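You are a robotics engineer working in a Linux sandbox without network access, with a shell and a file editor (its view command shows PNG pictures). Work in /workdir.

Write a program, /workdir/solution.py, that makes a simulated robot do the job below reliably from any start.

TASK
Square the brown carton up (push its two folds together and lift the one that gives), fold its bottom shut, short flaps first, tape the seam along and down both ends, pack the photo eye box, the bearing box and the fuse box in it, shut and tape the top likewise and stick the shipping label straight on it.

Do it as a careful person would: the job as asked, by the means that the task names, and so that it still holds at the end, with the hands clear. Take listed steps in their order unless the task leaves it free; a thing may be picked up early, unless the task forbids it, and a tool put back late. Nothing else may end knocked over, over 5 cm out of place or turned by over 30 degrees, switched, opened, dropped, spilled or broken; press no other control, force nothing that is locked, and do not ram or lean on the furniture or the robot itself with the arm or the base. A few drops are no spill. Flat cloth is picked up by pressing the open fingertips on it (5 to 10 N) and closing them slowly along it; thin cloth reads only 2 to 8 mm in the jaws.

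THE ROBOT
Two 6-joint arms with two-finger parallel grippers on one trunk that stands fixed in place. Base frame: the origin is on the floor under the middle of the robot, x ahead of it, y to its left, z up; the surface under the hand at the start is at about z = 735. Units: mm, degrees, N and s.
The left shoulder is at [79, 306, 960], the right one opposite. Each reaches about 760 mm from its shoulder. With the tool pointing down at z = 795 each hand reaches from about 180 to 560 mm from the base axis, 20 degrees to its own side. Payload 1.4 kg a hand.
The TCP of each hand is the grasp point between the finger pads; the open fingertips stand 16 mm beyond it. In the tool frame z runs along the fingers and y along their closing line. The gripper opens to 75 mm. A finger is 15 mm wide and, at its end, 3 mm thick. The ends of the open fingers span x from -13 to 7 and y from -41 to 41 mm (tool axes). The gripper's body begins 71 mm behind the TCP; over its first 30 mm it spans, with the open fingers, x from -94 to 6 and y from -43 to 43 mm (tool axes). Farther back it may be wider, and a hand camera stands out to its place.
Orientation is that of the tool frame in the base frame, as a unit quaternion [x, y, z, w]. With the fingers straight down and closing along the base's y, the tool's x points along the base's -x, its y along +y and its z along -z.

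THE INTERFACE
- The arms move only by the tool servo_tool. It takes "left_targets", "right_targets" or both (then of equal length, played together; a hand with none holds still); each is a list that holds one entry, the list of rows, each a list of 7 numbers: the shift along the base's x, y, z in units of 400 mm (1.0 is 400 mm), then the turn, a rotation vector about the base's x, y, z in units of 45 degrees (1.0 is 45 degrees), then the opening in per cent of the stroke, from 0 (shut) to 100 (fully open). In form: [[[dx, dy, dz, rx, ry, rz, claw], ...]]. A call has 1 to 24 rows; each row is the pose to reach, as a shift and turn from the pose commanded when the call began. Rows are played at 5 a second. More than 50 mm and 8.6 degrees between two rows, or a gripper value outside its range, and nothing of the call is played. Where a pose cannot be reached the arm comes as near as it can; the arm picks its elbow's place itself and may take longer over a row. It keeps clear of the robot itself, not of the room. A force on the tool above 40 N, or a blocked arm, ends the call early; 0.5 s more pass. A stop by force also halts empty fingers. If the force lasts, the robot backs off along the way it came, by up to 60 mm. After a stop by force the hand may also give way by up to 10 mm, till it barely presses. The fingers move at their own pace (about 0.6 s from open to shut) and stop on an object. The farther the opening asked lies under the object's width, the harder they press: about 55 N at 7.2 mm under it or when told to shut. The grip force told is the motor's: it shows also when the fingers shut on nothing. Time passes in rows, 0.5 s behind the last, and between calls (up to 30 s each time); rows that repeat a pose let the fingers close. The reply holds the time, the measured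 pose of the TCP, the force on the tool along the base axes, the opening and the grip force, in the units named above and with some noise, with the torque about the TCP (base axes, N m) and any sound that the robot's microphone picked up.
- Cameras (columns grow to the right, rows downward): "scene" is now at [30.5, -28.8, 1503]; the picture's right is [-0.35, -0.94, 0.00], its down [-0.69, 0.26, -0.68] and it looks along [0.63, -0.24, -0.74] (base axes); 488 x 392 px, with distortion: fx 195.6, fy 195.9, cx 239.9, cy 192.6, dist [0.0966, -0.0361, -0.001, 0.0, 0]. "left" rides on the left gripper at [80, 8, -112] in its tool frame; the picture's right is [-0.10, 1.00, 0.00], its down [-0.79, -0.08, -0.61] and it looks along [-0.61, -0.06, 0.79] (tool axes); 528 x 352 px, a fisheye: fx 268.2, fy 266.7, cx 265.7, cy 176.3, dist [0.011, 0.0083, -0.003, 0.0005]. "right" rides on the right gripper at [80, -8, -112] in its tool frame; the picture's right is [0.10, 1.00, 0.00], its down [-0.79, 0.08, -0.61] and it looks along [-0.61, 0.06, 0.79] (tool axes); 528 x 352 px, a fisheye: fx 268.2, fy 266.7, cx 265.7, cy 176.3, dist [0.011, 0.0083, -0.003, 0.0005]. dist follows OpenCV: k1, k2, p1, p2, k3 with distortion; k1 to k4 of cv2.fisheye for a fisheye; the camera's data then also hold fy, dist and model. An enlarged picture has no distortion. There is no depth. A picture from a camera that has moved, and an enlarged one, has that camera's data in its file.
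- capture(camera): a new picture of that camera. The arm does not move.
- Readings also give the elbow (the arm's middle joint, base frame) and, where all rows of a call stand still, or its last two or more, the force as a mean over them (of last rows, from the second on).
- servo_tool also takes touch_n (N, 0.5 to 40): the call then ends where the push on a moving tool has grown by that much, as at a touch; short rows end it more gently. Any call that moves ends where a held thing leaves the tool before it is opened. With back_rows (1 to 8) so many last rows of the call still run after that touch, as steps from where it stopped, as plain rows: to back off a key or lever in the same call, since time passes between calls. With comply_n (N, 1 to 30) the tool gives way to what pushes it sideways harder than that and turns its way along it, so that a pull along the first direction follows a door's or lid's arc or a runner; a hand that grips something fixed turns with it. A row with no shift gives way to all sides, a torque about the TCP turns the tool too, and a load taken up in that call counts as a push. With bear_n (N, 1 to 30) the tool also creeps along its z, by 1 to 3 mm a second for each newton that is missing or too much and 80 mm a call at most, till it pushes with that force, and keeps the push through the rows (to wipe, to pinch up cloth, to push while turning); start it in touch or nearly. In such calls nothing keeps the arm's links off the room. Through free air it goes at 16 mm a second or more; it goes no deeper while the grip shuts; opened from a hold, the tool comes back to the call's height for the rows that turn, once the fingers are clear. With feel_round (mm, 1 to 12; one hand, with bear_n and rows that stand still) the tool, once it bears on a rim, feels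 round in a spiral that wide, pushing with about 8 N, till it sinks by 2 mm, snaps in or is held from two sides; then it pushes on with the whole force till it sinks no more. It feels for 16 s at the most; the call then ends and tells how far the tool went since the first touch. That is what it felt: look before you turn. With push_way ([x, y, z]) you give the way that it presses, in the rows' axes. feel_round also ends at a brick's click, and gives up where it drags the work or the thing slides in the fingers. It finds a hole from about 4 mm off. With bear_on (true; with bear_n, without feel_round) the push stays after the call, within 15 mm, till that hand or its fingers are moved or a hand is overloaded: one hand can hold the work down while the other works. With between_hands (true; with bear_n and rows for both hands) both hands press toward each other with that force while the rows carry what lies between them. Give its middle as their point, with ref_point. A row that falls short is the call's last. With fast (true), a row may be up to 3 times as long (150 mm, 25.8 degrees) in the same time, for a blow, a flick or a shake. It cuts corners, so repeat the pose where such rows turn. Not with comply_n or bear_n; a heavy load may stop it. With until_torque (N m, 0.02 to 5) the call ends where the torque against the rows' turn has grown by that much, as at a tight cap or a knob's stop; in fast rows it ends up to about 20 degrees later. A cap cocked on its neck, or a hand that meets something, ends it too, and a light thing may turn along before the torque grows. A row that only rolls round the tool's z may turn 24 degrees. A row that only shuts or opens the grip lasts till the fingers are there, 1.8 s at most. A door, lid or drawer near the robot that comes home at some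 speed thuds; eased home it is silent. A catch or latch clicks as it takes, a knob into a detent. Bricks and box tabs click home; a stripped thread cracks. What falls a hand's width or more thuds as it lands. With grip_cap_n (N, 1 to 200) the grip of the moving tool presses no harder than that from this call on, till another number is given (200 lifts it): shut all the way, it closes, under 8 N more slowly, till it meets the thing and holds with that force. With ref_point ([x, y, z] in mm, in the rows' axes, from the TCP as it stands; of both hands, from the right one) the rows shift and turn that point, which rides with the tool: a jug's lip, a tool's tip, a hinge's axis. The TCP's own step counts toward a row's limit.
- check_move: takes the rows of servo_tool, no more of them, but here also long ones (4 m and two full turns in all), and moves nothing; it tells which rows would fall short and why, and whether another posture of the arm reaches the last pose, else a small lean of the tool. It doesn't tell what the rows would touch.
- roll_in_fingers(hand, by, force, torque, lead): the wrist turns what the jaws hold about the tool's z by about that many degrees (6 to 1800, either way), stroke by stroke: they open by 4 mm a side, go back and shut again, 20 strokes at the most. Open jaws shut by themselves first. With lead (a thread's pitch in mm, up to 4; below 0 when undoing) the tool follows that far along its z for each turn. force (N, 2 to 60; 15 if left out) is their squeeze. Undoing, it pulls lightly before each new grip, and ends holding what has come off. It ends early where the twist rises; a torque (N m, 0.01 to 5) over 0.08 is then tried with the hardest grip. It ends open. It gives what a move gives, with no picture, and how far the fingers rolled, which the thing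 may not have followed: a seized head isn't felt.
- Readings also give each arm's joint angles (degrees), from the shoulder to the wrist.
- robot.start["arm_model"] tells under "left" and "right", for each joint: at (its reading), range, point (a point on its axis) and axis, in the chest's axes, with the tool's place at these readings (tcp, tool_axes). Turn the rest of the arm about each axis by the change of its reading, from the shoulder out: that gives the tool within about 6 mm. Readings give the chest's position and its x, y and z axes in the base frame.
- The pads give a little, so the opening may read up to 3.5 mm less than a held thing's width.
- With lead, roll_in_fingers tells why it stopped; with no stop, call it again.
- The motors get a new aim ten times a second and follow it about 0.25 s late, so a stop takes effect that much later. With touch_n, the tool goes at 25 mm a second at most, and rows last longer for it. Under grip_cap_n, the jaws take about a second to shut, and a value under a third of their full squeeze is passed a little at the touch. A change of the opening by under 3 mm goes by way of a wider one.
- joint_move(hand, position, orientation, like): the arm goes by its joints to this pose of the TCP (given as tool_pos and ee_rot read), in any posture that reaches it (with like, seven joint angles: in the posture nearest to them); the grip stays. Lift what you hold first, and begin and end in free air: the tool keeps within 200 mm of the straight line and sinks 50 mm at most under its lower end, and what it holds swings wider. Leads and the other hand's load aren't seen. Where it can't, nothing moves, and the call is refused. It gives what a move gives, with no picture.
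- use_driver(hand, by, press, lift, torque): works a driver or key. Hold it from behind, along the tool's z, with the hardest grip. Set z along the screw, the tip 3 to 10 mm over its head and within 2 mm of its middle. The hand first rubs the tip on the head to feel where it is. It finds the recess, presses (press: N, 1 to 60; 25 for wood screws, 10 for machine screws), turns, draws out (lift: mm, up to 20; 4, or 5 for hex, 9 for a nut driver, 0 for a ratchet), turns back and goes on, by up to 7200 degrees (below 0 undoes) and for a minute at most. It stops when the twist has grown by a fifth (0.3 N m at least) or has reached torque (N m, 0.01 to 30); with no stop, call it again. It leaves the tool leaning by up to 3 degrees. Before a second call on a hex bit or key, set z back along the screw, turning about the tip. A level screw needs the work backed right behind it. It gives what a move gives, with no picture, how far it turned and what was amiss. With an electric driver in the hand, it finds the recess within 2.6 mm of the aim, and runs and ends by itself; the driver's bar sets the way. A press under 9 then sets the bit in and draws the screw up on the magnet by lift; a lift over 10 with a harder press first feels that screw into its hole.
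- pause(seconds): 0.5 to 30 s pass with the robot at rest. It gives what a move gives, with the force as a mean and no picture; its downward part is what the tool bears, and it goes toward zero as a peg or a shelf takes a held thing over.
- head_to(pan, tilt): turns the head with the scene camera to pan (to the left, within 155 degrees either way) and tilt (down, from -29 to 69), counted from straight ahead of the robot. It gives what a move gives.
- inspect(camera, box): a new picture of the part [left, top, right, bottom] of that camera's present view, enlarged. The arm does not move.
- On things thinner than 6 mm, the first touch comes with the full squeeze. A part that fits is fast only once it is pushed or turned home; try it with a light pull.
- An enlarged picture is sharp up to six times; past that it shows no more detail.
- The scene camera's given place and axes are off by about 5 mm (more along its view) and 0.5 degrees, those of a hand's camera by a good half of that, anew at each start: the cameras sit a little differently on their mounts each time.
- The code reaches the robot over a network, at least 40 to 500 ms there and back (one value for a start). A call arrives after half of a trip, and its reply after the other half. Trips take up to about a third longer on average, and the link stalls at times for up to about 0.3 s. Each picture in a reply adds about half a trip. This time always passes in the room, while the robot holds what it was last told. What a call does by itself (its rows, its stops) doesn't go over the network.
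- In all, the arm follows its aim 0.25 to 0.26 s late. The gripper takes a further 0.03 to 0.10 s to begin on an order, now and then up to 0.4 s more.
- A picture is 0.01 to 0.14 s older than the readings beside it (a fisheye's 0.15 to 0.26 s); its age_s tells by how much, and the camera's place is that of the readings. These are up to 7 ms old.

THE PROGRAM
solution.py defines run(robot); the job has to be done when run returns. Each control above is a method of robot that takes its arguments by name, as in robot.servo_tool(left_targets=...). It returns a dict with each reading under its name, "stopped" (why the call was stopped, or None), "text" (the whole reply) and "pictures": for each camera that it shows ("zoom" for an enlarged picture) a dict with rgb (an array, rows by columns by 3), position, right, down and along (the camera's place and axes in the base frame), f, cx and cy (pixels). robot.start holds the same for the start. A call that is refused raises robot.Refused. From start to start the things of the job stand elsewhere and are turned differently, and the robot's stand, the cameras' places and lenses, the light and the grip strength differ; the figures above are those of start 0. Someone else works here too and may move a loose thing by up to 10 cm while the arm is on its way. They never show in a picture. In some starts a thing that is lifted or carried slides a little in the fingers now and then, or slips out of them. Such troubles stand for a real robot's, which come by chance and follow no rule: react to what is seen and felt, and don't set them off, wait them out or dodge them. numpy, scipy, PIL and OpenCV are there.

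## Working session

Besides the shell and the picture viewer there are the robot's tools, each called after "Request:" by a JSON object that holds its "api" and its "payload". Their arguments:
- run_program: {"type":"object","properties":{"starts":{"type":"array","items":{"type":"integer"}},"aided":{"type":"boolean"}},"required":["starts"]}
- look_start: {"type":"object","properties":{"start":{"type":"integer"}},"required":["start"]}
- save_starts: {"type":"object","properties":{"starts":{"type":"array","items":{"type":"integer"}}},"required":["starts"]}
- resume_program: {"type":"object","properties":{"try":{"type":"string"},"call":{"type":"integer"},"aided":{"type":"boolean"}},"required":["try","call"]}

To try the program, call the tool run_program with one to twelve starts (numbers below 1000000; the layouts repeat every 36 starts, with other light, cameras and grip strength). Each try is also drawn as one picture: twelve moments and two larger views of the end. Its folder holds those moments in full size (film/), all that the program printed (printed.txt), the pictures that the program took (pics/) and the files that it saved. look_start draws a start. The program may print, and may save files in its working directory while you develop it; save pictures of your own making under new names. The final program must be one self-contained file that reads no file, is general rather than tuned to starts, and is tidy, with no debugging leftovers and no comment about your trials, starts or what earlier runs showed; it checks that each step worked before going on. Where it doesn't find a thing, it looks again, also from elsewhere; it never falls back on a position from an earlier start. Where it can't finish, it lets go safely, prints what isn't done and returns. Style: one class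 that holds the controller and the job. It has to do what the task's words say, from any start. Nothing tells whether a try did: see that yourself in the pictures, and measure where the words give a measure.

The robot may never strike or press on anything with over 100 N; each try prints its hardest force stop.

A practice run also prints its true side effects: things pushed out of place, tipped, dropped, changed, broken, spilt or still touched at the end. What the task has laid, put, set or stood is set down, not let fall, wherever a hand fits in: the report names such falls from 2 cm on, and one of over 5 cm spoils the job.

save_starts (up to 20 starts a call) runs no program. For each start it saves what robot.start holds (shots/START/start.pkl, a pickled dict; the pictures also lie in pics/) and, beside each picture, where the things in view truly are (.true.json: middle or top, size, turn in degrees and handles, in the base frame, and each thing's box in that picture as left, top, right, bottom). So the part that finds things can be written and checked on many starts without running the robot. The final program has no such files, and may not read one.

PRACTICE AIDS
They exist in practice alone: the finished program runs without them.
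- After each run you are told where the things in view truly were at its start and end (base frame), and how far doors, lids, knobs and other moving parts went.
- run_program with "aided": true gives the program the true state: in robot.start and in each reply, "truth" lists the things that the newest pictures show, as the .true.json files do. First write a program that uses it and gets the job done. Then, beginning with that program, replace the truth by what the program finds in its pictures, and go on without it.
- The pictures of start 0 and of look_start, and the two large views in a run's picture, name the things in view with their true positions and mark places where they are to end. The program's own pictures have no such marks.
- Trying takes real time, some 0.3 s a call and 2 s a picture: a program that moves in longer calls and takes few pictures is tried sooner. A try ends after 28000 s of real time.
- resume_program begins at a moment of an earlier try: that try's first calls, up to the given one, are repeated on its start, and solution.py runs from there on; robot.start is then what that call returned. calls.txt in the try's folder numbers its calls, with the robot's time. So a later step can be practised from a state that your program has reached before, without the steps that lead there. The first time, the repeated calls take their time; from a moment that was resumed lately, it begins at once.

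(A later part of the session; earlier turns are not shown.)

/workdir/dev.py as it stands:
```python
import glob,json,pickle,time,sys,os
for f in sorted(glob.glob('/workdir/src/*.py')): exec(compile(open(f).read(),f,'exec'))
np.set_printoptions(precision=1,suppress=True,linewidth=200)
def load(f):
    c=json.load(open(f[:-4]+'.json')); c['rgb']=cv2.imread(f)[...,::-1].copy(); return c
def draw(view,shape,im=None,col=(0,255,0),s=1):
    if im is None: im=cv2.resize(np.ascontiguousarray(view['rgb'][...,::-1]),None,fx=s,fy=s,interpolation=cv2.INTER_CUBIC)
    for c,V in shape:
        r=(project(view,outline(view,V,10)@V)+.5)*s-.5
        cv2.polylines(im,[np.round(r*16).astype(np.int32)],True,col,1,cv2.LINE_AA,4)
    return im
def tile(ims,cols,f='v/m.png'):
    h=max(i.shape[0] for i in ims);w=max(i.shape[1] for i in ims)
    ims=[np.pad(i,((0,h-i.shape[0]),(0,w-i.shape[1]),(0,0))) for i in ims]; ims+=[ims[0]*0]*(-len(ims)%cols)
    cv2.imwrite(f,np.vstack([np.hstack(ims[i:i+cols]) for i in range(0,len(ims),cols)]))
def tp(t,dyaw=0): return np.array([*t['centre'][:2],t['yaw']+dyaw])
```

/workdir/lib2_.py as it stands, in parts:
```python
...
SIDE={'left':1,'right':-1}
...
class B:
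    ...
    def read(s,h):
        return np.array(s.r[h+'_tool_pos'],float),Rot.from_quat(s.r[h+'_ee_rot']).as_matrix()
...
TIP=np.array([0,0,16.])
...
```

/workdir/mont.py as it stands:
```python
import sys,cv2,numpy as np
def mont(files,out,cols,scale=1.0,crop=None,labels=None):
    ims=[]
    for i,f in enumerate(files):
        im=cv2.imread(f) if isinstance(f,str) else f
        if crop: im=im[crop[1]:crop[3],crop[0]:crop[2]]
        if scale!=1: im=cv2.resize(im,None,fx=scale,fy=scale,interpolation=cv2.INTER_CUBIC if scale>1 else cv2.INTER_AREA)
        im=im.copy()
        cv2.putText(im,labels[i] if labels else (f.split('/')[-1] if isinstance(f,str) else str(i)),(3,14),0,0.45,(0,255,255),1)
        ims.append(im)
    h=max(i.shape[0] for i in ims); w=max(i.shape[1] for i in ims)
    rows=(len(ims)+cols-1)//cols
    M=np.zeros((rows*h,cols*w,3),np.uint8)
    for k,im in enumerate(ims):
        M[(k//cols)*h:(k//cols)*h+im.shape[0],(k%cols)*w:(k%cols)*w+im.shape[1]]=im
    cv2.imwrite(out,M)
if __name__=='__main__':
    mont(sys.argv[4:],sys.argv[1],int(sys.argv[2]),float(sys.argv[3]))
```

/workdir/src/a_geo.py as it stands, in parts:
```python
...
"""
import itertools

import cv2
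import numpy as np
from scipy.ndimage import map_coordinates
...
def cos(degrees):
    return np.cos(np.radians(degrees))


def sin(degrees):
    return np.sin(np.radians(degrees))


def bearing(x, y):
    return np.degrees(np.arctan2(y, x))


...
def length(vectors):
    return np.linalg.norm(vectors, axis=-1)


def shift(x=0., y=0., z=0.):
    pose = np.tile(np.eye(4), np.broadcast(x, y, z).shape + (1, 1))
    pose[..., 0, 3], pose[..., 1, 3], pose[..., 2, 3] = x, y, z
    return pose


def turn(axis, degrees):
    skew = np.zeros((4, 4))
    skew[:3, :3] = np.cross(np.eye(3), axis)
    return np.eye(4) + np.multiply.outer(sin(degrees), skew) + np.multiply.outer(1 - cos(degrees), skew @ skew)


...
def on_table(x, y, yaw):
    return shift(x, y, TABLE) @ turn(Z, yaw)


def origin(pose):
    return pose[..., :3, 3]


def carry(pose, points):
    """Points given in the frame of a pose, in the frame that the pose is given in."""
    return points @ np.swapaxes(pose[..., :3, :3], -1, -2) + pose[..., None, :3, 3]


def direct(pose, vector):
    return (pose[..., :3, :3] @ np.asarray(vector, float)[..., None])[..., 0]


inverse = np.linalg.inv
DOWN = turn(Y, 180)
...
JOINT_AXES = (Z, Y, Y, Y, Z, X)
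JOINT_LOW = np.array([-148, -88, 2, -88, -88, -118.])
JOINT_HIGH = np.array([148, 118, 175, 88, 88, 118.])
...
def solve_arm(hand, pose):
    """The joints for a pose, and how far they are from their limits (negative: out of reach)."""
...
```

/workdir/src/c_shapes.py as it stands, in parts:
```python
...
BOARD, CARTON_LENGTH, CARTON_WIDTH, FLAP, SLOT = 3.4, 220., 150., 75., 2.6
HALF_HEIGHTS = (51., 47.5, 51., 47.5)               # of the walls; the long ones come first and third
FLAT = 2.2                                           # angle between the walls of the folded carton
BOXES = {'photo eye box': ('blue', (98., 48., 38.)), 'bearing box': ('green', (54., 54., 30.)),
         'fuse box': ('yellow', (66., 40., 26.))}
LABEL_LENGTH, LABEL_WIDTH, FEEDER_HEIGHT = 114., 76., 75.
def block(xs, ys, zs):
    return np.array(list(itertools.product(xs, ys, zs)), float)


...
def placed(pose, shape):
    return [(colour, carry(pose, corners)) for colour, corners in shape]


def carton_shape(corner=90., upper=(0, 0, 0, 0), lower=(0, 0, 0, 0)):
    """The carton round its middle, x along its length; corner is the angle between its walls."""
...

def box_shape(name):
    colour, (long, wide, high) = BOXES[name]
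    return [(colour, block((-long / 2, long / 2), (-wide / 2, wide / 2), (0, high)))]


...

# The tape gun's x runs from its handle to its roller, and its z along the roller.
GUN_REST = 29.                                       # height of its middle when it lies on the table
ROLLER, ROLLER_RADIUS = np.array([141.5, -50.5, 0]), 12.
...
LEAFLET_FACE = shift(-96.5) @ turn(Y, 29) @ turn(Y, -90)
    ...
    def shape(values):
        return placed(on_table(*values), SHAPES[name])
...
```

View /workdir/runs/035_start28/film.png

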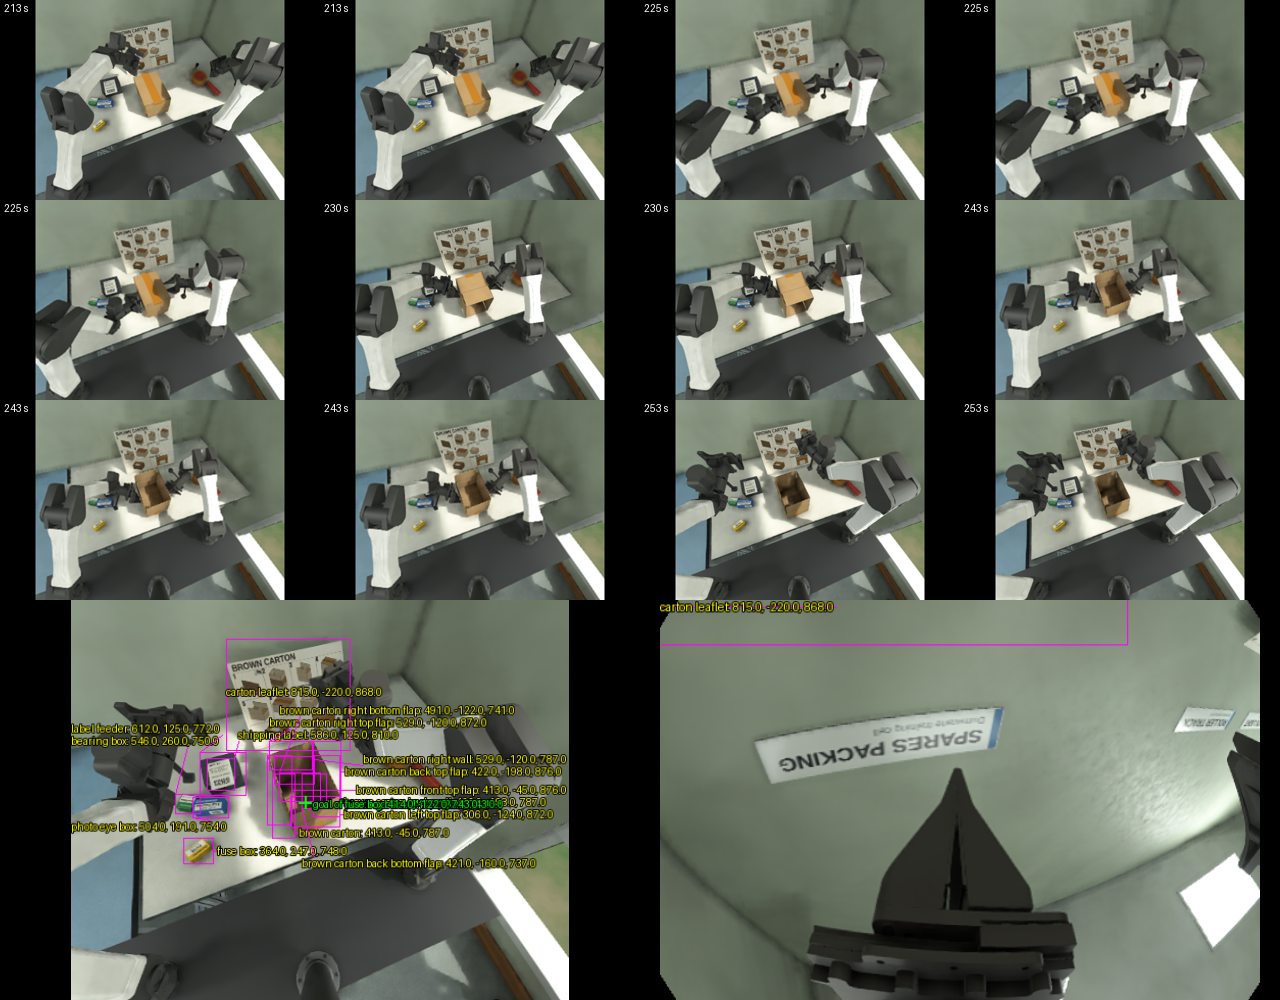

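View /workdir/runs/036_start27/film.png

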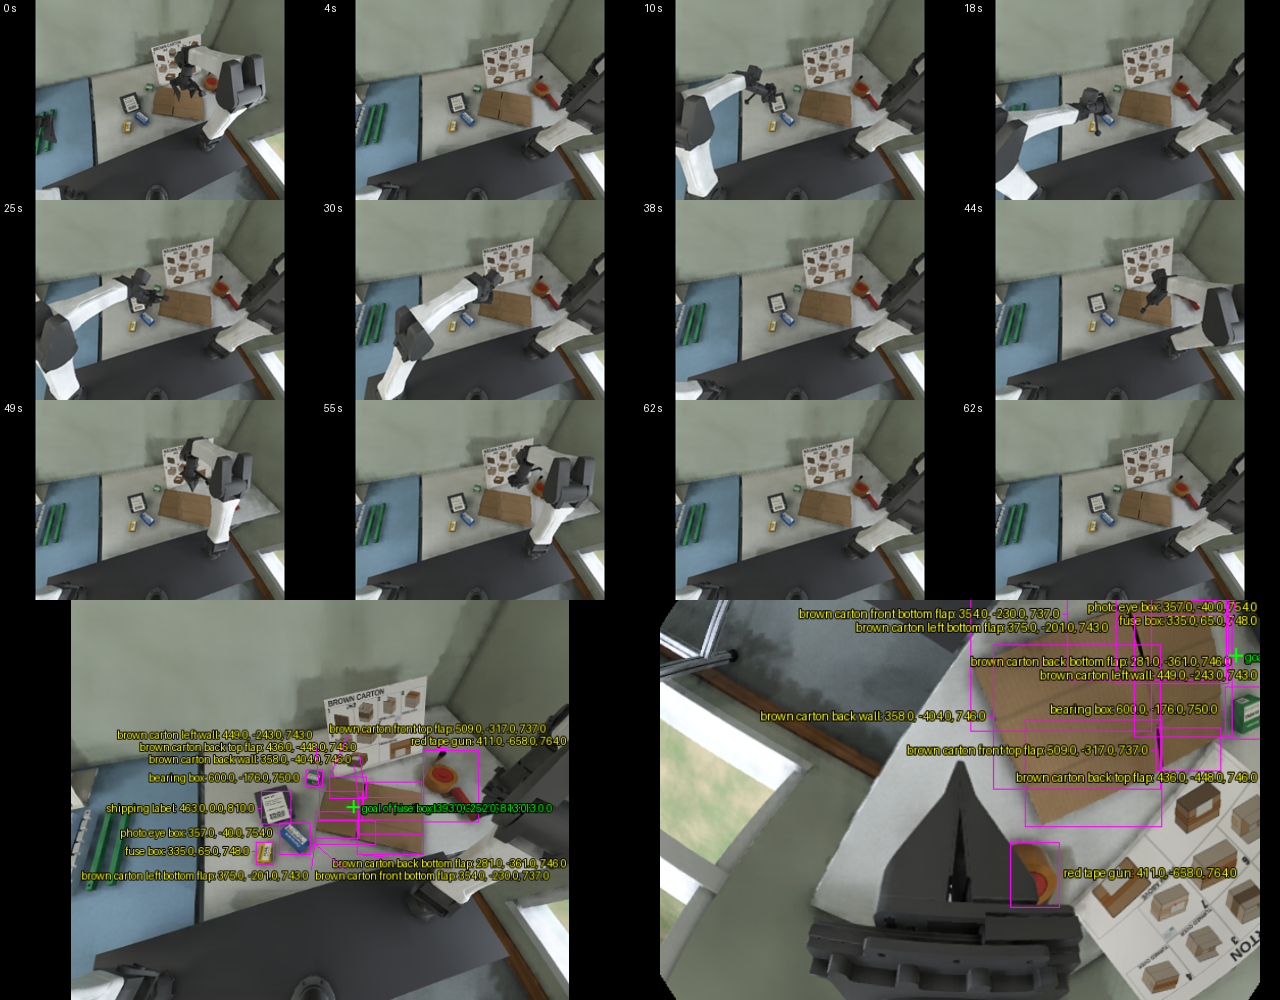

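```bash
cd /workdir; ls runs/035_start28/pics/*zoom.png | tail -4; python3 mont.py v/m.png 2 1.3 $(ls runs/035_start28/pics/*zoom.png | tail -3 | head -2) $(ls runs/019_start28/pics/*zoom.png | head -1) $(ls runs/031_start28/pics/*zoom.png | head -1); grep -n "STOP\|heard" runs/024_start28/printed.txt runs/023_start28/printed.txt | head; python - <<'E'
from dev import *
D=pickle.load(open('hand.pkl','rb'))
for s in D:
    for h in SIDE:
        E=[];Q=[]
        for v in D[s]:
            if v['h']!=h: continue
            c=shift(*v['cmd'][0]); c[:3,:3]=v['cmd'][1]; c=c@shift(z=TIP)
            E.append(origin(v['tool'])-origin(c)); Q.append(solve_arm(h,v['tool'])[0]-solve_arm(h,c)[0])
        print(s,h[0],np.mean(E,0),np.std(E,0),np.abs(Q).mean(0).round(2).tolist())
E
```

```text
runs/035_start28/pics/183_zoom.png
runs/035_start28/pics/186_zoom.png
runs/035_start28/pics/187_zoom.png
runs/035_start28/pics/188_zoom.png
runs/023_start28/printed.txt:5:STOP stopped in row 19 (left hand): the held thing left the tool; the commanded pose is now the measured one
27 l [ 0.2  0.6 -0.5] [0.8 0.9 1.3] [0.12, 0.4, 0.48, 0.4, 0.2, 0.18]
27 r [-0.3 -0.2  0.3] [0.9 1.  1.6] [0.08, 0.27, 0.48, 0.46, 0.18, 0.2]
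26 l [-0.  0.  0.] [1.  1.2 1. ] [0.09, 0.32, 0.35, 0.23, 0.22, 0.21]
26 r [-0.4  0.3  0.5] [1.2 0.8 0.9] [0.12, 0.42, 0.47, 0.35, 0.13, 0.31]
8 l [0.2 0.2 0.2] [0.5 0.7 1.3] [0.09, 0.21, 0.18, 0.17, 0.15, 0.09]
8 r [ 0.2  0.  -0.4] [0.5 0.8 0.7] [0.09, 0.26, 0.28, 0.38, 0.22, 0.11]
1 l [-0.   0.5 -0.4] [1.  1.4 2.7] [0.18, 0.37, 0.41, 0.32, 0.27, 0.21]
1 r [-0.3 -1.1  0.5] [1.5 1.3 1.6] [0.27, 0.42, 0.42, 0.26, 0.09, 0.26]
13 l [ 0.  -0.3  0.4] [0.9 0.6 0.6] [0.13, 0.25, 0.2, 0.26, 0.17, 0.23]
13 r [-0.2 -0.1  0.2] [0.4 0.5 0.8] [0.05, 0.22, 0.23, 0.21, 0.1, 0.2]
32 l [ 0.2  0.2 -0.5] [0.6 0.9 2.1] [0.12, 0.38, 0.33, 0.31, 0.19, 0.17]
32 r [-0.3 -0.   0.7] [0.5 0.7 1.1] [0.09, 0.28, 0.19, 0.17, 0.2, 0.18]
21 l [-0.7  0.1  1.2] [1.4 0.8 1.4] [0.23, 0.39, 0.3, 0.33, 0.27, 0.19]
21 r [0.7 0.2 0.5] [1.  1.2 1.2] [0.3, 0.27, 0.31, 0.15, 0.2, 0.26]
16 l [-0.1 -0.3  0.4] [0.6 0.9 1.7] [0.16, 0.27, 0.3, 0.24, 0.26, 0.23]
16 r [-0.6 -0.6  0.4] [0.8 0.7 1. ] [0.22, 0.25, 0.32, 0.27, 0.31, 0.24]
2 l [ 0.  -0.2  0.5] [0.6 1.  0.9] [0.16, 0.18, 0.31, 0.31, 0.17, 0.18]
2 r [-0.2 -0.1  0.2] [0.9 0.7 1. ] [0.16, 0.17, 0.28, 0.19, 0.22, 0.14]
```

View /workdir/v/m.png

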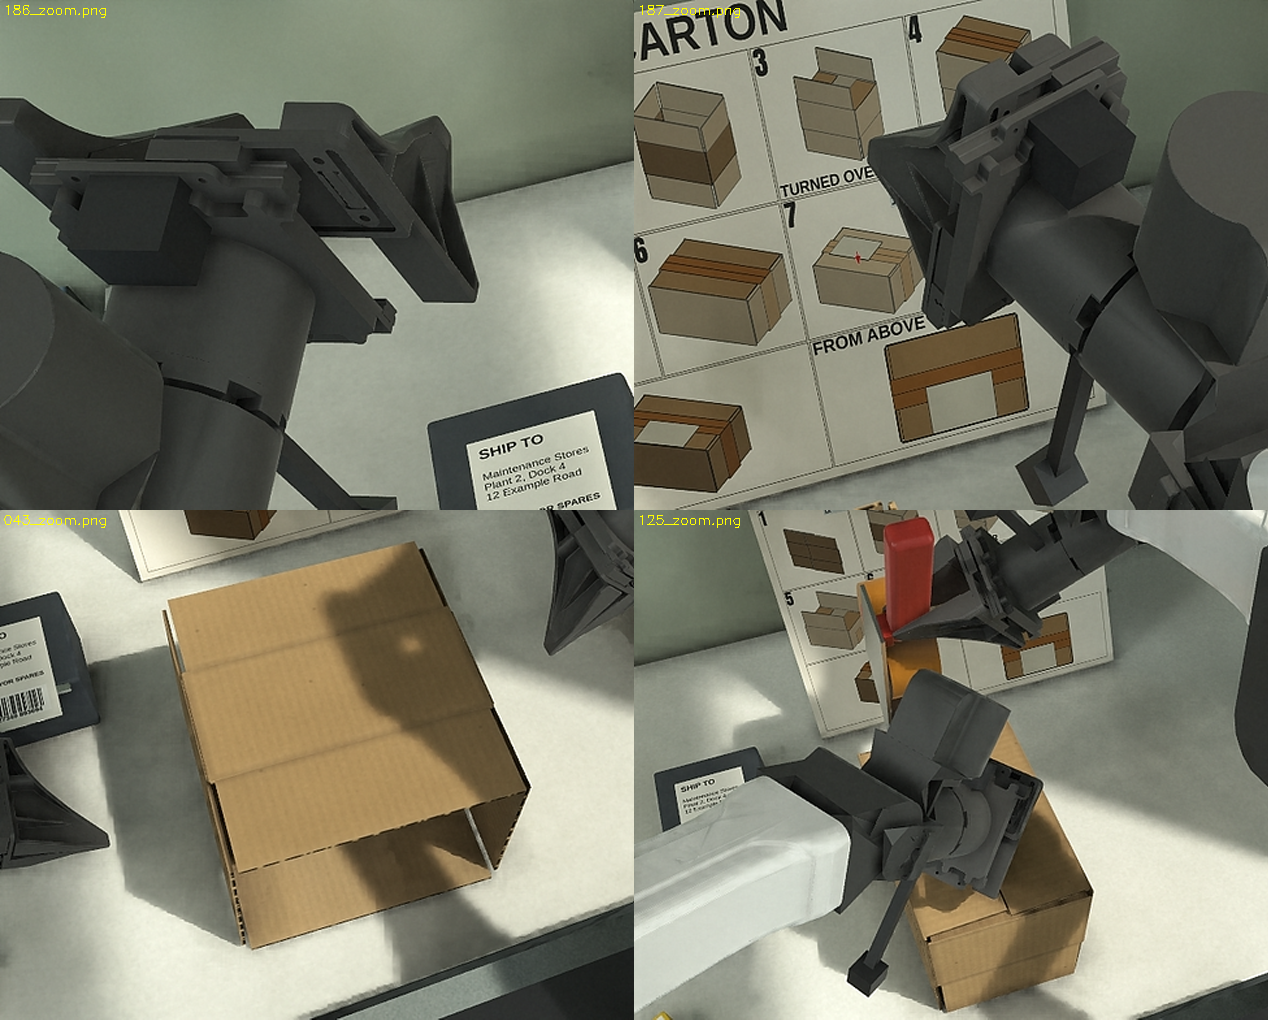

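```bash
cd /workdir; python - <<'E'
import re
s=open('src/a_geo.py').read()
s=s.replace("import itertools\n","import itertools\nimport re\nfrom collections import namedtuple\n")
s=s.replace("JOINT_LOW = np.array([-148, -88, 2, -88, -88, -118.])","JOINT_LOW = np.array([-148, -88, 18, -88, -88, -118.])")
open('src/a_geo.py','w').write(s)
E
cat > src/d_ways.py <<'E'
# ---------------------------------------------------------------- room for the arms
# What is in the way is a list of blocks, each given by its eight corners.

def pairs(*balls):
    return [(x, side * y, z, radius, side * opens) for x, y, z, radius, opens in balls for side in (1, -1)]


# Balls round a hand: middle, radius and the share of the opening that they move by.
FINGER_BALLS = np.array(pairs((-3, 1, -4, 4, .5), (-12, 1, -36, 7, .5)))
HAND_BALLS = np.array(pairs((-15, 13, -74, 13, .5), (-66, 13, -76, 13, .5), (-4, 33, -99, 10, 0), (-84, 33, -99, 10, 0))
                      + [(-44, 0, -135, 34, 0), (-44, 0, -182, 36, 0), (80, 0, -128, 18, 0), (35, 0, -145, 8, 0)])
HAND_BLOCKS = [block((-30, 7), (-12, 12), (-50, 0)), block((-94, 6), (-45, 45), (-220, -70)),
               block((0, 98), (-18, 18), (-150, -110))]
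TRUNK = [block((-85, 125), (-415, 415), (600, 895)), block((-70, 50), (-60, 60), (895, 1600))]
HULLS = {'label': [block((-58, 86), (-61, 61), (0, FEEDER_HEIGHT))],
         'tape gun': [block((-153, -10), (-30, -6), (0, 47)), block((-16, 165), (-63, 62), (0, 58))],
         'leaflet': [carry(LEAFLET_FACE, block((0, 295), (-215, 215), (-80, 5)))],
         **{name: [box_shape(name)[0][1]] for name in BOXES}}

# What a hand holds: its weight, its centre of gravity, the point that it presses with, and balls round it.
Load = namedtuple('Load', 'weight centre point balls')
EMPTY = Load(0., 0 * Z, 0 * Z, np.empty((0, 5)))


def load_of(grip, weight, centre, point, balls):
    """A load from a thing's own points and the hand's pose on it."""
    balls = np.array(balls, float)
    centre, point, *middles = carry(inverse(grip), np.vstack([centre, point, balls[:, :3]]))
    return Load(weight, centre, point, np.column_stack([middles, balls[:, 3], 0 * balls[:, 3]]))


def bounds(shape):
    corners = np.concatenate([corners for _, corners in shape])
    return block(*zip(corners.min(0), corners.max(0)))


def floor_balls(hull):
    """Balls that fill the ground under a block."""
    radius = min(25, *(hull[7] - hull[0])[:2] / 2)
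    xs, ys = (np.linspace(low + radius, high - radius, 1 + int((high - low) / 2 / radius))
              for low, high in zip(hull[0, :2], hull[7, :2]))
    return block(xs, ys, [radius]), radius


def hand_balls(poses, widths, balls):
    return carry(poses, balls[:, :3] + np.multiply.outer(widths, np.outer(balls[:, 4], Y)))


def gap(points, corners):
    """How far points are from a block; negative inside it."""
    edges = corners[[4, 2, 1]] - corners[0]
    axes = edges / length(edges)[:, None]
    local = axes @ points.reshape(-1, 3).T - (axes @ corners.mean(0))[:, None]
    beyond = abs(local) - length(edges)[:, None] / 2
    outside = np.sqrt((np.maximum(beyond, 0) ** 2).sum(0))
    return (outside + np.minimum(beyond.max(0), 0)).reshape(points.shape[:-1])


def dread(margin, scale):
    """The cost of a margin: 20 where none is left, and rising evenly from a little beyond that."""
    short = -margin / scale
    return 20 * np.exp(np.minimum(short, 1)) * np.maximum(short, 1)


def search(cost, start, spread, count=70, rounds=5):
    """Random search round start; cost takes a stack of values. Gives the best values and their cost."""
    random = np.random.default_rng(0)
    best = np.array([start], float)
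    costs = cost(best)
    for k in range(rounds):
        trials = best[random.integers(len(best), size=count)] + random.normal(size=(count, len(start))) * spread / 1.9 ** k
        best, costs = np.vstack([best, trials]), np.r_[costs, cost(trials)]
        best, costs = best[np.argsort(costs)[:4]], np.sort(costs)[:4]
    return best[0], costs[0]


# ---------------------------------------------------------------- ways of a hand
# Each point of a way has a pose, an opening, the force to exert, and the share of the carton's move
# that is done by then. An action is a list of options, each a cost and the ways of its phases.
# Actions are given in the frame of the thing that they work on.

Way = namedtuple('Way', 'poses widths forces shares')
MIRROR = np.diag([1., -1, 1, 1])
ACROSS = turn(Z, 90)                                 # brings the hands to the carton's short walls


def way(poses, widths=0., forces=0 * Z, shares=0.):
    count = np.broadcast_shapes((1,), poses.shape[:-2], np.shape(widths), np.shape(forces)[:-1], np.shape(shares))
    return Way(np.broadcast_to(poses, count + (4, 4)), np.broadcast_to(widths, count),
               np.broadcast_to(forces, count + (3,)), np.broadcast_to(shares, count))


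def chain(ways):
    return Way(*map(np.concatenate, zip(*ways)))


def part(whole, index):
    return Way(*(field[index] for field in whole))


def split(whole, *cuts):
    return [part(whole, slice(first, last)) for first, last in zip((0, *cuts), (*cuts, None))]


def moved(frame, whole):
    return whole._replace(poses=frame @ whole.poses, forces=direct(frame, whole.forces))


def sided(hand, whole):
    """A way that is given for the left side, on this hand's side."""
    return whole if hand == 'left' else moved(MIRROR, whole._replace(poses=whole.poses @ MIRROR))


def between(start, goal, shares):
    """Frames on the table, these shares of the way from one place to another."""
    start, goal = np.asarray(start)[..., None, :], np.asarray(goal)[..., None, :]
    return on_table(*np.moveaxis(start + np.asarray(shares)[:, None] * (goal - start), -1, 0))


def columns(*rows):
    return np.array(rows, float).T


def vectors(x, y, z):
    return np.stack(np.broadcast_arrays(x, y, z), -1)


def aim(azimuth, tilt, roll=0):
    """Fingers that point down, tilted toward azimuth; without roll the camera is under them."""
    return turn(Z, azimuth) @ turn(Y, -tilt) @ DOWN @ turn(Z, roll)


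def styles(*choices):
    """Each choice maps its values to their costs."""
    for style in itertools.product(*choices):
        yield sum(choice[value] for choice, value in zip(choices, style)), style


def clear_of(blocks, action, scale=3, most=40):
    """The options of an action in which the hand itself keeps clear of these blocks."""
    options = []
    for cost, phases in action:
        whole = chain(phases)
        balls = hand_balls(whole.poses, whole.widths, HAND_BALLS)
        cost += sum(dread((gap(balls, corners) - HAND_BALLS[:, 3]).min(), scale) for corners in blocks) / 4
        if cost < most:
            options.append((cost, phases))
    return options


def touching(points, forces, shares=0.):
    """Shut fingertips, held in any way, go to these points."""
    return [(cost, [way(shift(*np.transpose(points)) @ aim(*style), 0, forces, shares)])
            for cost, style in styles(dict.fromkeys(range(0, 360, 30), 0), {20: 0, 40: 1, 50: 3}, {0: 0, 75: 1, -75: 1})
            if style[1] < 45 or style[2]]


def sliding(x, y, height):
    """Presses on the carton and takes it along."""
    rise, force, shares = columns((50, 0, 0), (5, 0, 0), (0, 6, 0), *((0, 6, k / 6) for k in range(1, 7)),
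                                  (0, 6, 1), (0, 6, 1), (3, 0, 1), (50, 0, 1))
    return touching(vectors(x, y, height + rise), np.outer(-force, Z), shares)


def dragging(middle):
    """Pinches a standing long flap and takes the carton along."""
    rise, width, shares = columns((75, 30, 0), (0, 30, 0), (0, 0, 0), *((0, 0, k / 10) for k in range(1, 11)),
                                  (0, 30, 1), (75, 30, 1))
    return [(cost, split(way(turn(Z, flap) @ shift(x, -CARTON_WIDTH / 2 - BOARD / 2, middle + 90 + rise) @ aim(roll, lean),
                             width, shares=shares), 2, 3, 13, 14))
            for cost, (flap, roll, lean, x) in styles({0: 0, 180: 0}, {0: 0, 180: 0}, {15: 0, -15: 0, 0: 0, 30: 1, -30: 1},
                                                      {0: 0, 55: 1, -55: 1})]


def squaring(hand, pusher, corner, bend):
    """One hand stays at the lower fold; the other pushes the far fold up, over to bend and lets it spring back."""
    flat = corner < 10
    if flat:
        angle, push = columns((1, 0), (1, 0), (1, 0), (1, 5), (2, 10), (3, 13), (4, 16), (4, 16), (5, 18), (6, 20), (6, 20),
                              (6, 20), (12, 14), (20, 8), (30, 5), (45, 4), (60, 3), (75, 3), (90, 3.5), (102, 4), (112, 4))
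    else:
        angle = np.r_[corner, corner, np.linspace(corner, 112, 8)]
        push = np.interp(angle - corner, (0, 20), (0, 4)) / sin(np.clip(angle, 30, 90))
    opened = len(angle)
    angle = np.r_[angle, 112, 112, np.linspace(120, bend, 4), np.linspace(bend - 10, 60, 6), 60]
    push = np.r_[push, 4.7, 4.7, [4.] * 4, [0.] * 7]
    out, up = CARTON_LENGTH / 2 + 147 * cos(angle), BOARD + 147 * sin(angle)
    slope = bearing(out + 107.5, up - 1.5)
    slope[opened:] = 72
    forces = vectors(0, -push * cos(slope), -push * sin(slope))
    if hand == pusher:
        tilt = np.interp(angle, (0, 60, 90, 150), (28, 43, 43, 10))
        out[:2], out[-1], up[-1] = out[:2] + 22, out[-1] + 30, up[-1] + 50
        up[:2] = up[1] + 70, 1 if flat else up[1]
        up[2:4] += 2
        forces[3:opened, 2] += .5
    else:
        tilt = np.interp(angle, (45, 105), (28, 50))
        out, up = np.r_[130, 130, 116, [107.5] * (opened - 3), 170, 220], np.r_[70, 1, [1.5] * (opened - 2), 15, 70]
        tilt, forces = tilt[:len(out)], forces[:len(out)]
        forces[2:, 2], forces[opened:] = -1, 0
    forces[1, 2] = -2.5 * flat
    return [(cost, split(moved(ACROSS, sided(hand, way(shift(x, out, up) @ aim(azimuth - 90, np.maximum(tilt, least), roll),
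                                                       0, forces))), 2, opened, opened + 2, opened + 6))
            for cost, (azimuth, least, roll, x) in styles({0: 0, 15: .5, -15: .5, 30: 2, -30: 2, 45: 5},
                                                          {0: 0, 40: 2} if hand == pusher else {0: 0, 40: 1, 50: 3},
                                                          {90: 0, -90: 0}, {0: 0})]


def tipping(hand, frame, half, before, after):
    """Open fingertips squeeze the carton's middle and tip it a quarter turn away from the robot.

    half is its half width between the hands, before and after are the heights of its middle.
    """
    angles = np.linspace(0, 90, 13)
    out, up, angle, push = columns((45, before + 45, 15, 0), (18, before, 0, 0), (2, before, 0, 0), (1, before, 0, 7),
                                   *((1, 9 + before * cos(a) + after * sin(a), .92 * a, 7) for a in angles),
                                   (1, after, 83, 7), (1, after, 83, 0), (30, after + 5, 70, 0), (50, after + 70, 55, 0))
    forces = vectors(0, -push, .7 * (push > 0))
    shares = np.r_[[0] * 4, angles / 90, [1] * 4]
    return [(cost, split(moved(frame, sided(hand, way(shift(0, half + out, up) @ turn(Y, first + angle) @ aim(cone - 90, 90, roll),
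                                                      48, forces, shares))), 2, 4, 17))
            for cost, (cone, first, roll) in styles({34: 0, 44: 1, 54: 4}, {30: 0, 15: 0, 45: 0, 60: 0, 0: 0}, {90: 0, -90: 0})]


def flap_point(half, hinge, angle, radius, off):
    """The y and z of a point outside the left flap, and the way into that flap."""
    inward = vectors(0, -cos(angle), -sin(angle))
    return (half - radius * sin(angle) + (BOARD + off) * cos(angle),
            hinge + radius * cos(angle) + (BOARD + off) * sin(angle), inward)


def creasing(hand, middle):
    """One finger folds a short flap in, and the other pinches it against its wall, so that it stays level."""
    angle, off = columns((0, 35), (0, 10), *((a, 1.5) for a in (0, 15, 30, 50, 70, 90, 110, 120, 130, 140, 150, 162)),
                         *((a, 6.5) for a in (140, 125, 110, 90, 70, 50)), (50, 45))
    tilt, back = np.interp(angle, (0, 90, 140), (28, 22, 16)), off > 2
    y, z, inward = flap_point(CARTON_LENGTH / 2, middle + HALF_HEIGHTS[1], angle, np.interp(angle, (0, 60, 155), (56, 52, 50)), off)
    z[0] += 40
    pinch = (CARTON_LENGTH / 2 - y + 1.9 + 8 * (angle < 145)) / cos(tilt)
    width = np.minimum(75, pinch + (75 - pinch) * np.interp(angle, (110, 140), (1, 0)) + 10 * back)
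    forces = inward * (np.interp(angle, (0, 60, 140, 150), (0, 3.5, 4, 0)) * ~back)[:, None]
    action = [(cost, split(moved(ACROSS, sided(hand, way(shift(x, y, z) @ turn(X, -tilt) @ shift(y=width / 2 + 1.5) @ aim(0, lean, roll),
                                                         width, forces))), 2, 14))
              for cost, (lean, roll, x) in styles({8: 0, -5: 0, 20: 1, 32: 3}, {0: 0, 180: 0}, {-35: 0, -15: 0, 10: 0, 35: 0, 55: 1})]
    return clear_of([corners for _, corners in placed(shift(z=middle), carton_shape())[1::6]], action, most=6)


def folding(hand, middle):
    """Shut fingertips fold a long flap down, and later leave it."""
    angle, radius, off, push = columns((0, 85, 50, 0), (0, 55, 10, 0), *((a, 55, 4, a / 10) for a in range(0, 41, 10)),
                                       *((a, 50, 2, 6) for a in range(50, 91, 10)), (60, 55, 12, 0), (30, 70, 40, 0))
    y, z, inward = flap_point(CARTON_WIDTH / 2, middle + HALF_HEIGHTS[0], angle, radius, off)
    return [(cost, split(sided(hand, way(shift(0, y, z) @ aim(azimuth - 90, tilt, roll), 0, inward * push[:, None])), 2, 12))
            for cost, (azimuth, tilt, roll) in styles({0: 0, 20: .5, -20: .5, 40: 2}, {38: 0, 50: 1}, {90: 0, -90: 0})]


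def holding(middle):
    """The left hand holds both long flaps down, at first on the seam and then beside it."""
    top = middle + HALF_HEIGHTS[0] + BOARD
    y, z, push = columns((30, 70, 0), (17, 50, 0), (10, 35, 3), (4, 20, 6), (0, 8, 9), (0, 0, 15), (10, 28, 0))
    seam = [(cost, split(way(shift(-45, y, top + z) @ aim(azimuth, tilt, roll), 41, np.outer(-push, Z)), 6))
            for cost, (azimuth, tilt, roll) in styles({-48: 0, -38: .5, -28: 2, -58: 2}, {40: 0, 47: 2, 30: 2}, {0: 0})]
    x, y, z, push = columns((-40, 80, 45, 0), (0, 66, 8, 0), (0, 66, 0, 14), (0, 66, 8, 0), (0, 110, 70, 0))
    side = [(cost, split(way(shift(x, y, top + z) @ aim(azimuth, tilt, roll), 0, np.outer(-push, Z)), 3))
            for cost, (azimuth, tilt, roll) in styles({-65: 0, -80: 0, -50: 2}, {48: 0, 40: 2}, {0: 0, 45: .5, -45: .5})]
    return seam, side


def gun_grip(tilt, x):
    """The hand's pose on the handle of the tape gun."""
    return shift(x, -18, -2) @ aim(0, tilt) @ shift(z=TIP)


def gun_load(grip):
    return load_of(grip, 5., (10, -3, -3), ROLLER, [(38, 8.5, 0, 56), (*ROLLER, 28), (-135, -18, 0, 20), (-80, -18, 0, 20)])


def taping(middle, grip):
    """The roller goes up the far wall, along the seam and down the near wall, where the blade cuts.

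    It presses on the walls and the top, and hardly at all round the edges.
    """
    wall, top = CARTON_LENGTH / 2 + BOARD + ROLLER_RADIUS, BOARD + ROLLER_RADIUS + 2
    x, z, handle, push, press = columns(
        (wall + 30, 30, 70, 0, 0), (wall + 18, -58, 76, 0, 0),
        (wall, -58, 76, -2, 0), (wall, -58, 76, -6, 0), (wall, -58, 76, -6, 0), (wall, -28, 76, -6, 0), (wall, -10, 76, -6, 0),
        (wall, -10, 76, -6, 0), (wall, -10, 76, -1, 0), (wall, 5, 74, -1, 0), (119, 16, 72, 0, 1), (102, top, 70, 0, 1),
        (102, top, 70, 0, 8), (102, top, 70, 0, 8), (65, top, 70, 0, 9),
        (20, top, 65, 0, 9), (-40, top, 55, 0, 9), (-80, top, 47, 0, 8), (-97, top, 45, 0, 7), (-97, top, 45, 0, 7),
        (-100, top, 45, 0, 1), (-120, 19, 43, 0, 0), (-133, 4, 43, 0, 0), (-132, -26, 43, 0, 1), (-wall, -26, 43, 2, 1),
        (-wall, -26, 43, 5.5, 1), (-wall, -26, 43, 5.5, 1), (-wall, -40, 43, 5.5, 1), (-wall, -54, 43, 5.5, 1),
        (-wall, -54, 43, 2, 1), (-wall, -54, 50, 1.5, 1), (-127, -54, 55, 1.5, 1), (-129, -54, 60, 1.5, 1), (-129, -66, 58, 1.5, 1),
        (-140, -58, 50, 0, 0), (-152, -38, 48, 0, 0), (-152, 25, 48, 0, 0))
    poses = shift(x, 0, middle + HALF_HEIGHTS[0] + z) @ turn(Y, handle) @ turn(X, 90) @ shift(*-ROLLER) @ grip
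    return [(0, split(way(poses, 0, vectors(push, 0, -press)), 2, 15, 29, 34))]


def taking(grip, width, rise=80):
    """The phases in which a hand comes down on a thing, shuts and lifts it."""
    return split(way(shift(z=np.array([rise, rise / 2, 0, 0, 6, rise])) @ grip, (width, width, width, 0, 0, 0)), 1, 3, 4)


def leaving(poses, width):
    """The phases in which a hand sets a thing down along these poses, opens and goes back."""
    return [way(poses), way(poses[-1], width), way(poses[-2::-1], width)]


def box_grip(name, lean, x):
    return shift(x, 0, BOXES[name][1][2] - 18) @ aim(0, lean)


def box_load(name, grip):
    long, wide, high = BOXES[name][1]
    return load_of(grip, 1., Z * high / 2, 0 * Z, [(x, 0, high / 2, wide / 2) for x in ((wide - long) / 2, (long - wide) / 2)])


def picking(name, grip):
    long, wide, high = BOXES[name][1]
    return [(cost, taking(turn(Z, yaw) @ shift(z=high / 2) @ turn(X, side) @ shift(z=-high / 2) @ grip, min(75, wide + 24)))
            for cost, (yaw, side) in styles(dict.fromkeys(range(0, 360, 90 if long == wide else 180), 0),
                                            {0: 0, 12: 3, -12: 3, 24: 8, -24: 8})]


def putting(name, grip):
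    return [(0, leaving(shift(z=np.array([70, 10, 0])) @ grip, BOXES[name][1][1] + 16))]


# Where the boxes go in the carton: out of reach of the short flaps when these are creased.
BERTHS = {'photo eye box': (0, 36), 'bearing box': (-34, -35), 'fuse box': (34, -33)}


def packing(name, grip):
    """Lowers a box to its berth, leaning toward the carton's middle to keep the fingers off the wall."""
    (x, y), wide = BERTHS[name], BOXES[name][1][1]
    up, inside, eased = columns((200, .3, 1), (150, .4, .6), (100, .7, .2), (50, 1, 0), (14, 1, 0), (0, 1, 0))
    action = []
    for cost, (yaw, side, (ease_x, ease_y)) in styles({0: 0, 180: 0}, {13: 0, 18: .5}, {
            (0, 0): 0, (25, 0): 1, (-25, 0): 1, (0, 22): 1, (0, -22): 1}):
        poses = (shift(x, y * inside, 2 * BOARD + wide / 2 * sin(side) + up) @ turn(Y, ease_x * eased)
                 @ turn(X, np.sign(y) * side * inside + ease_y * eased) @ turn(Z, yaw) @ grip)
        action.append((cost, leaving(poses, wide + 8)))
    return clear_of([corners for k, (_, corners) in enumerate(standing(UPRIGHT)) if k % 3 < 2], action, most=14)


def label_grip(slant, roll):
    """A level pinch, about the point where it holds the label."""
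    return turn(Z, slant) @ aim(0, 90, roll)


def peeling(grip):
    x, z, width = columns((-110, 60, 34), (-92, 10, 34), (-67, 0, 34), (-43, -1, 34), (-43, -1, 0), (-47, 15, 0), (-67, 45, 0),
                          (-117, 100, 0))
    return [(0, split(way(shift(x, 0, FEEDER_HEIGHT + z) @ turn(Y, 20) @ grip, width), 1, 4, 5))]


def sticking(frame, grip):
    """Lays the label's far end down and then, when that is held, the end in the fingers."""
    x, z, width = columns((-19, 95, 0), (-21, 50, 0), (-35, 30, 0), (-42, 9, 0), (-42, 9, 10), (-73, 15, 10), (-113, 60, 10))
    return [(cost, split(way(frame @ shift(x, 0, z) @ turn(Y, pitch) @ grip, width), 1, 3, 4, 5))
            for cost, (pitch,) in styles({23: 0, 33: 1.5, 43: 4})]


def dabbing(frame, holder):
    """Holds the label's far end down, clear of the hand at the pose holder, and then dabs all of it on."""
    x, z, push = columns((45, 60, 0), (45, 15, 0), (45, 0, 5),
                         *((x, z, push) for last, spot in ((45, 15), (15, -15), (-15, -45))
                           for x, z, push in ((last, 8, 0), (spot, 8, 0), (spot, 0, 6), (spot, 0, 6))), (-45, 8, 0), (-45, 60, 0))
    blocks = [carry(holder, corners) for corners in HAND_BLOCKS]
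    action = [(cost, split(whole, 3)) for cost, (whole,) in touching(carry(frame, vectors(x, 0, z)), np.outer(-push, Z))]
    return [(clear_of(blocks, [(cost, phases[:1])], 8, np.inf)[0][0], phases) for cost, phases in action]


E
python - <<'E'
s=open('/workdir/src/c_shapes.py').read()
s=s.replace('''def box_shape(name):''','''def standing(middle, short=0, long=0):
    """The carton with its upper flaps at these angles; middle is UPRIGHT or UPSIDE_DOWN."""
    return placed(shift(z=middle), carton_shape(upper=(long, short) * 2, lower=[90 * (middle == UPRIGHT)] * 4))


def box_shape(name):''')
s=s.replace('''FLAT = 2.2  ''','''UPRIGHT, UPSIDE_DOWN = 54.4, 126.                    # heights of the carton's middle on its bottom and on its open top
FLAT = 2.2  ''')
open('/workdir/src/c_shapes.py','w').write(s)
E
python - <<'E'
import pickle,numpy as np
np.set_printoptions(precision=0,suppress=True)
L=pickle.load(open('/workdir/layouts.pkl','rb'))
for s,P in L.items(): print(s,*[P[n].astype(int).tolist() for n in ('photo eye box','bearing box','fuse box')])
E
```

```text
0 [545, 32, -91] [413, -49, 57] [400, 49, 165]
1 [316, 56, -19] [434, 218, 107] [563, -106, -180]
2 [467, 216, 10] [478, 68, 49] [434, 335, -135]
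3 [314, -3, -90] [404, -13, -138] [547, 15, 91]
4 [459, -36, 130] [617, 7, -5] [641, 113, 56]
5 [316, 145, -156] [392, -16, 7] [335, 261, 106]
6 [433, 25, -134] [464, 181, -98] [579, 40, 132]
7 [323, 62, -114] [483, 72, 107] [555, -36, 63]
8 [265, 48, -20] [407, 243, 147] [385, 72, 4]
9 [323, 99, -31] [420, 236, 52] [460, 121, 101]
10 [330, 256, -130] [286, 29, -159] [439, 183, 178]
11 [385, 137, -153] [571, -79, -49] [414, 38, 56]
12 [414, 97, 81] [511, 66, 27] [587, 240, -88]
13 [239, 201, 82] [420, 202, 156] [305, 329, -83]
14 [408, 45, -53] [333, 183, -83] [434, 179, 33]
15 [313, 63, 130] [341, -70, -117] [414, 141, -117]
16 [262, -6, 115] [524, -127, 85] [412, 126, -152]
17 [283, -29, 4] [345, 99, 62] [481, 106, -100]
18 [411, 91, -116] [578, -10, -131] [367, -11, 22]
19 [410, 181, 29] [590, 278, -66] [510, 47, 91]
20 [326, 65, 20] [436, 24, -169] [456, 170, 69]
21 [284, 66, -24] [384, 169, -49] [444, 310, -36]
22 [320, 56, -78] [420, 108, -25] [374, 234, -131]
23 [325, 68, 171] [526, -5, 56] [373, 175, -135]
24 [476, 108, 100] [322, 187, -112] [296, -79, -109]
25 [271, -4, -93] [435, -9, -81] [394, 181, -23]
26 [324, -170, 18] [379, 21, 11] [323, 140, -145]
27 [357, -40, 31] [600, -176, -123] [335, 65, -19]
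28 [493, 99, -95] [540, 239, 59] [364, 247, 115]
29 [439, -15, -15] [305, -9, 137] [383, 87, -5]
30 [393, 127, -2] [473, 216, -81] [506, 34, -103]
31 [456, 249, -17] [454, 43, 4] [559, 256, 169]
32 [285, -68, -164] [382, -27, 89] [584, -193, 122]
33 [330, 77, 103] [380, -28, -84] [473, 114, 157]
34 [428, -16, 96] [478, 148, -20] [516, 15, -83]
35 [444, 181, 35] [487, -38, -170] [401, -25, 1]
```

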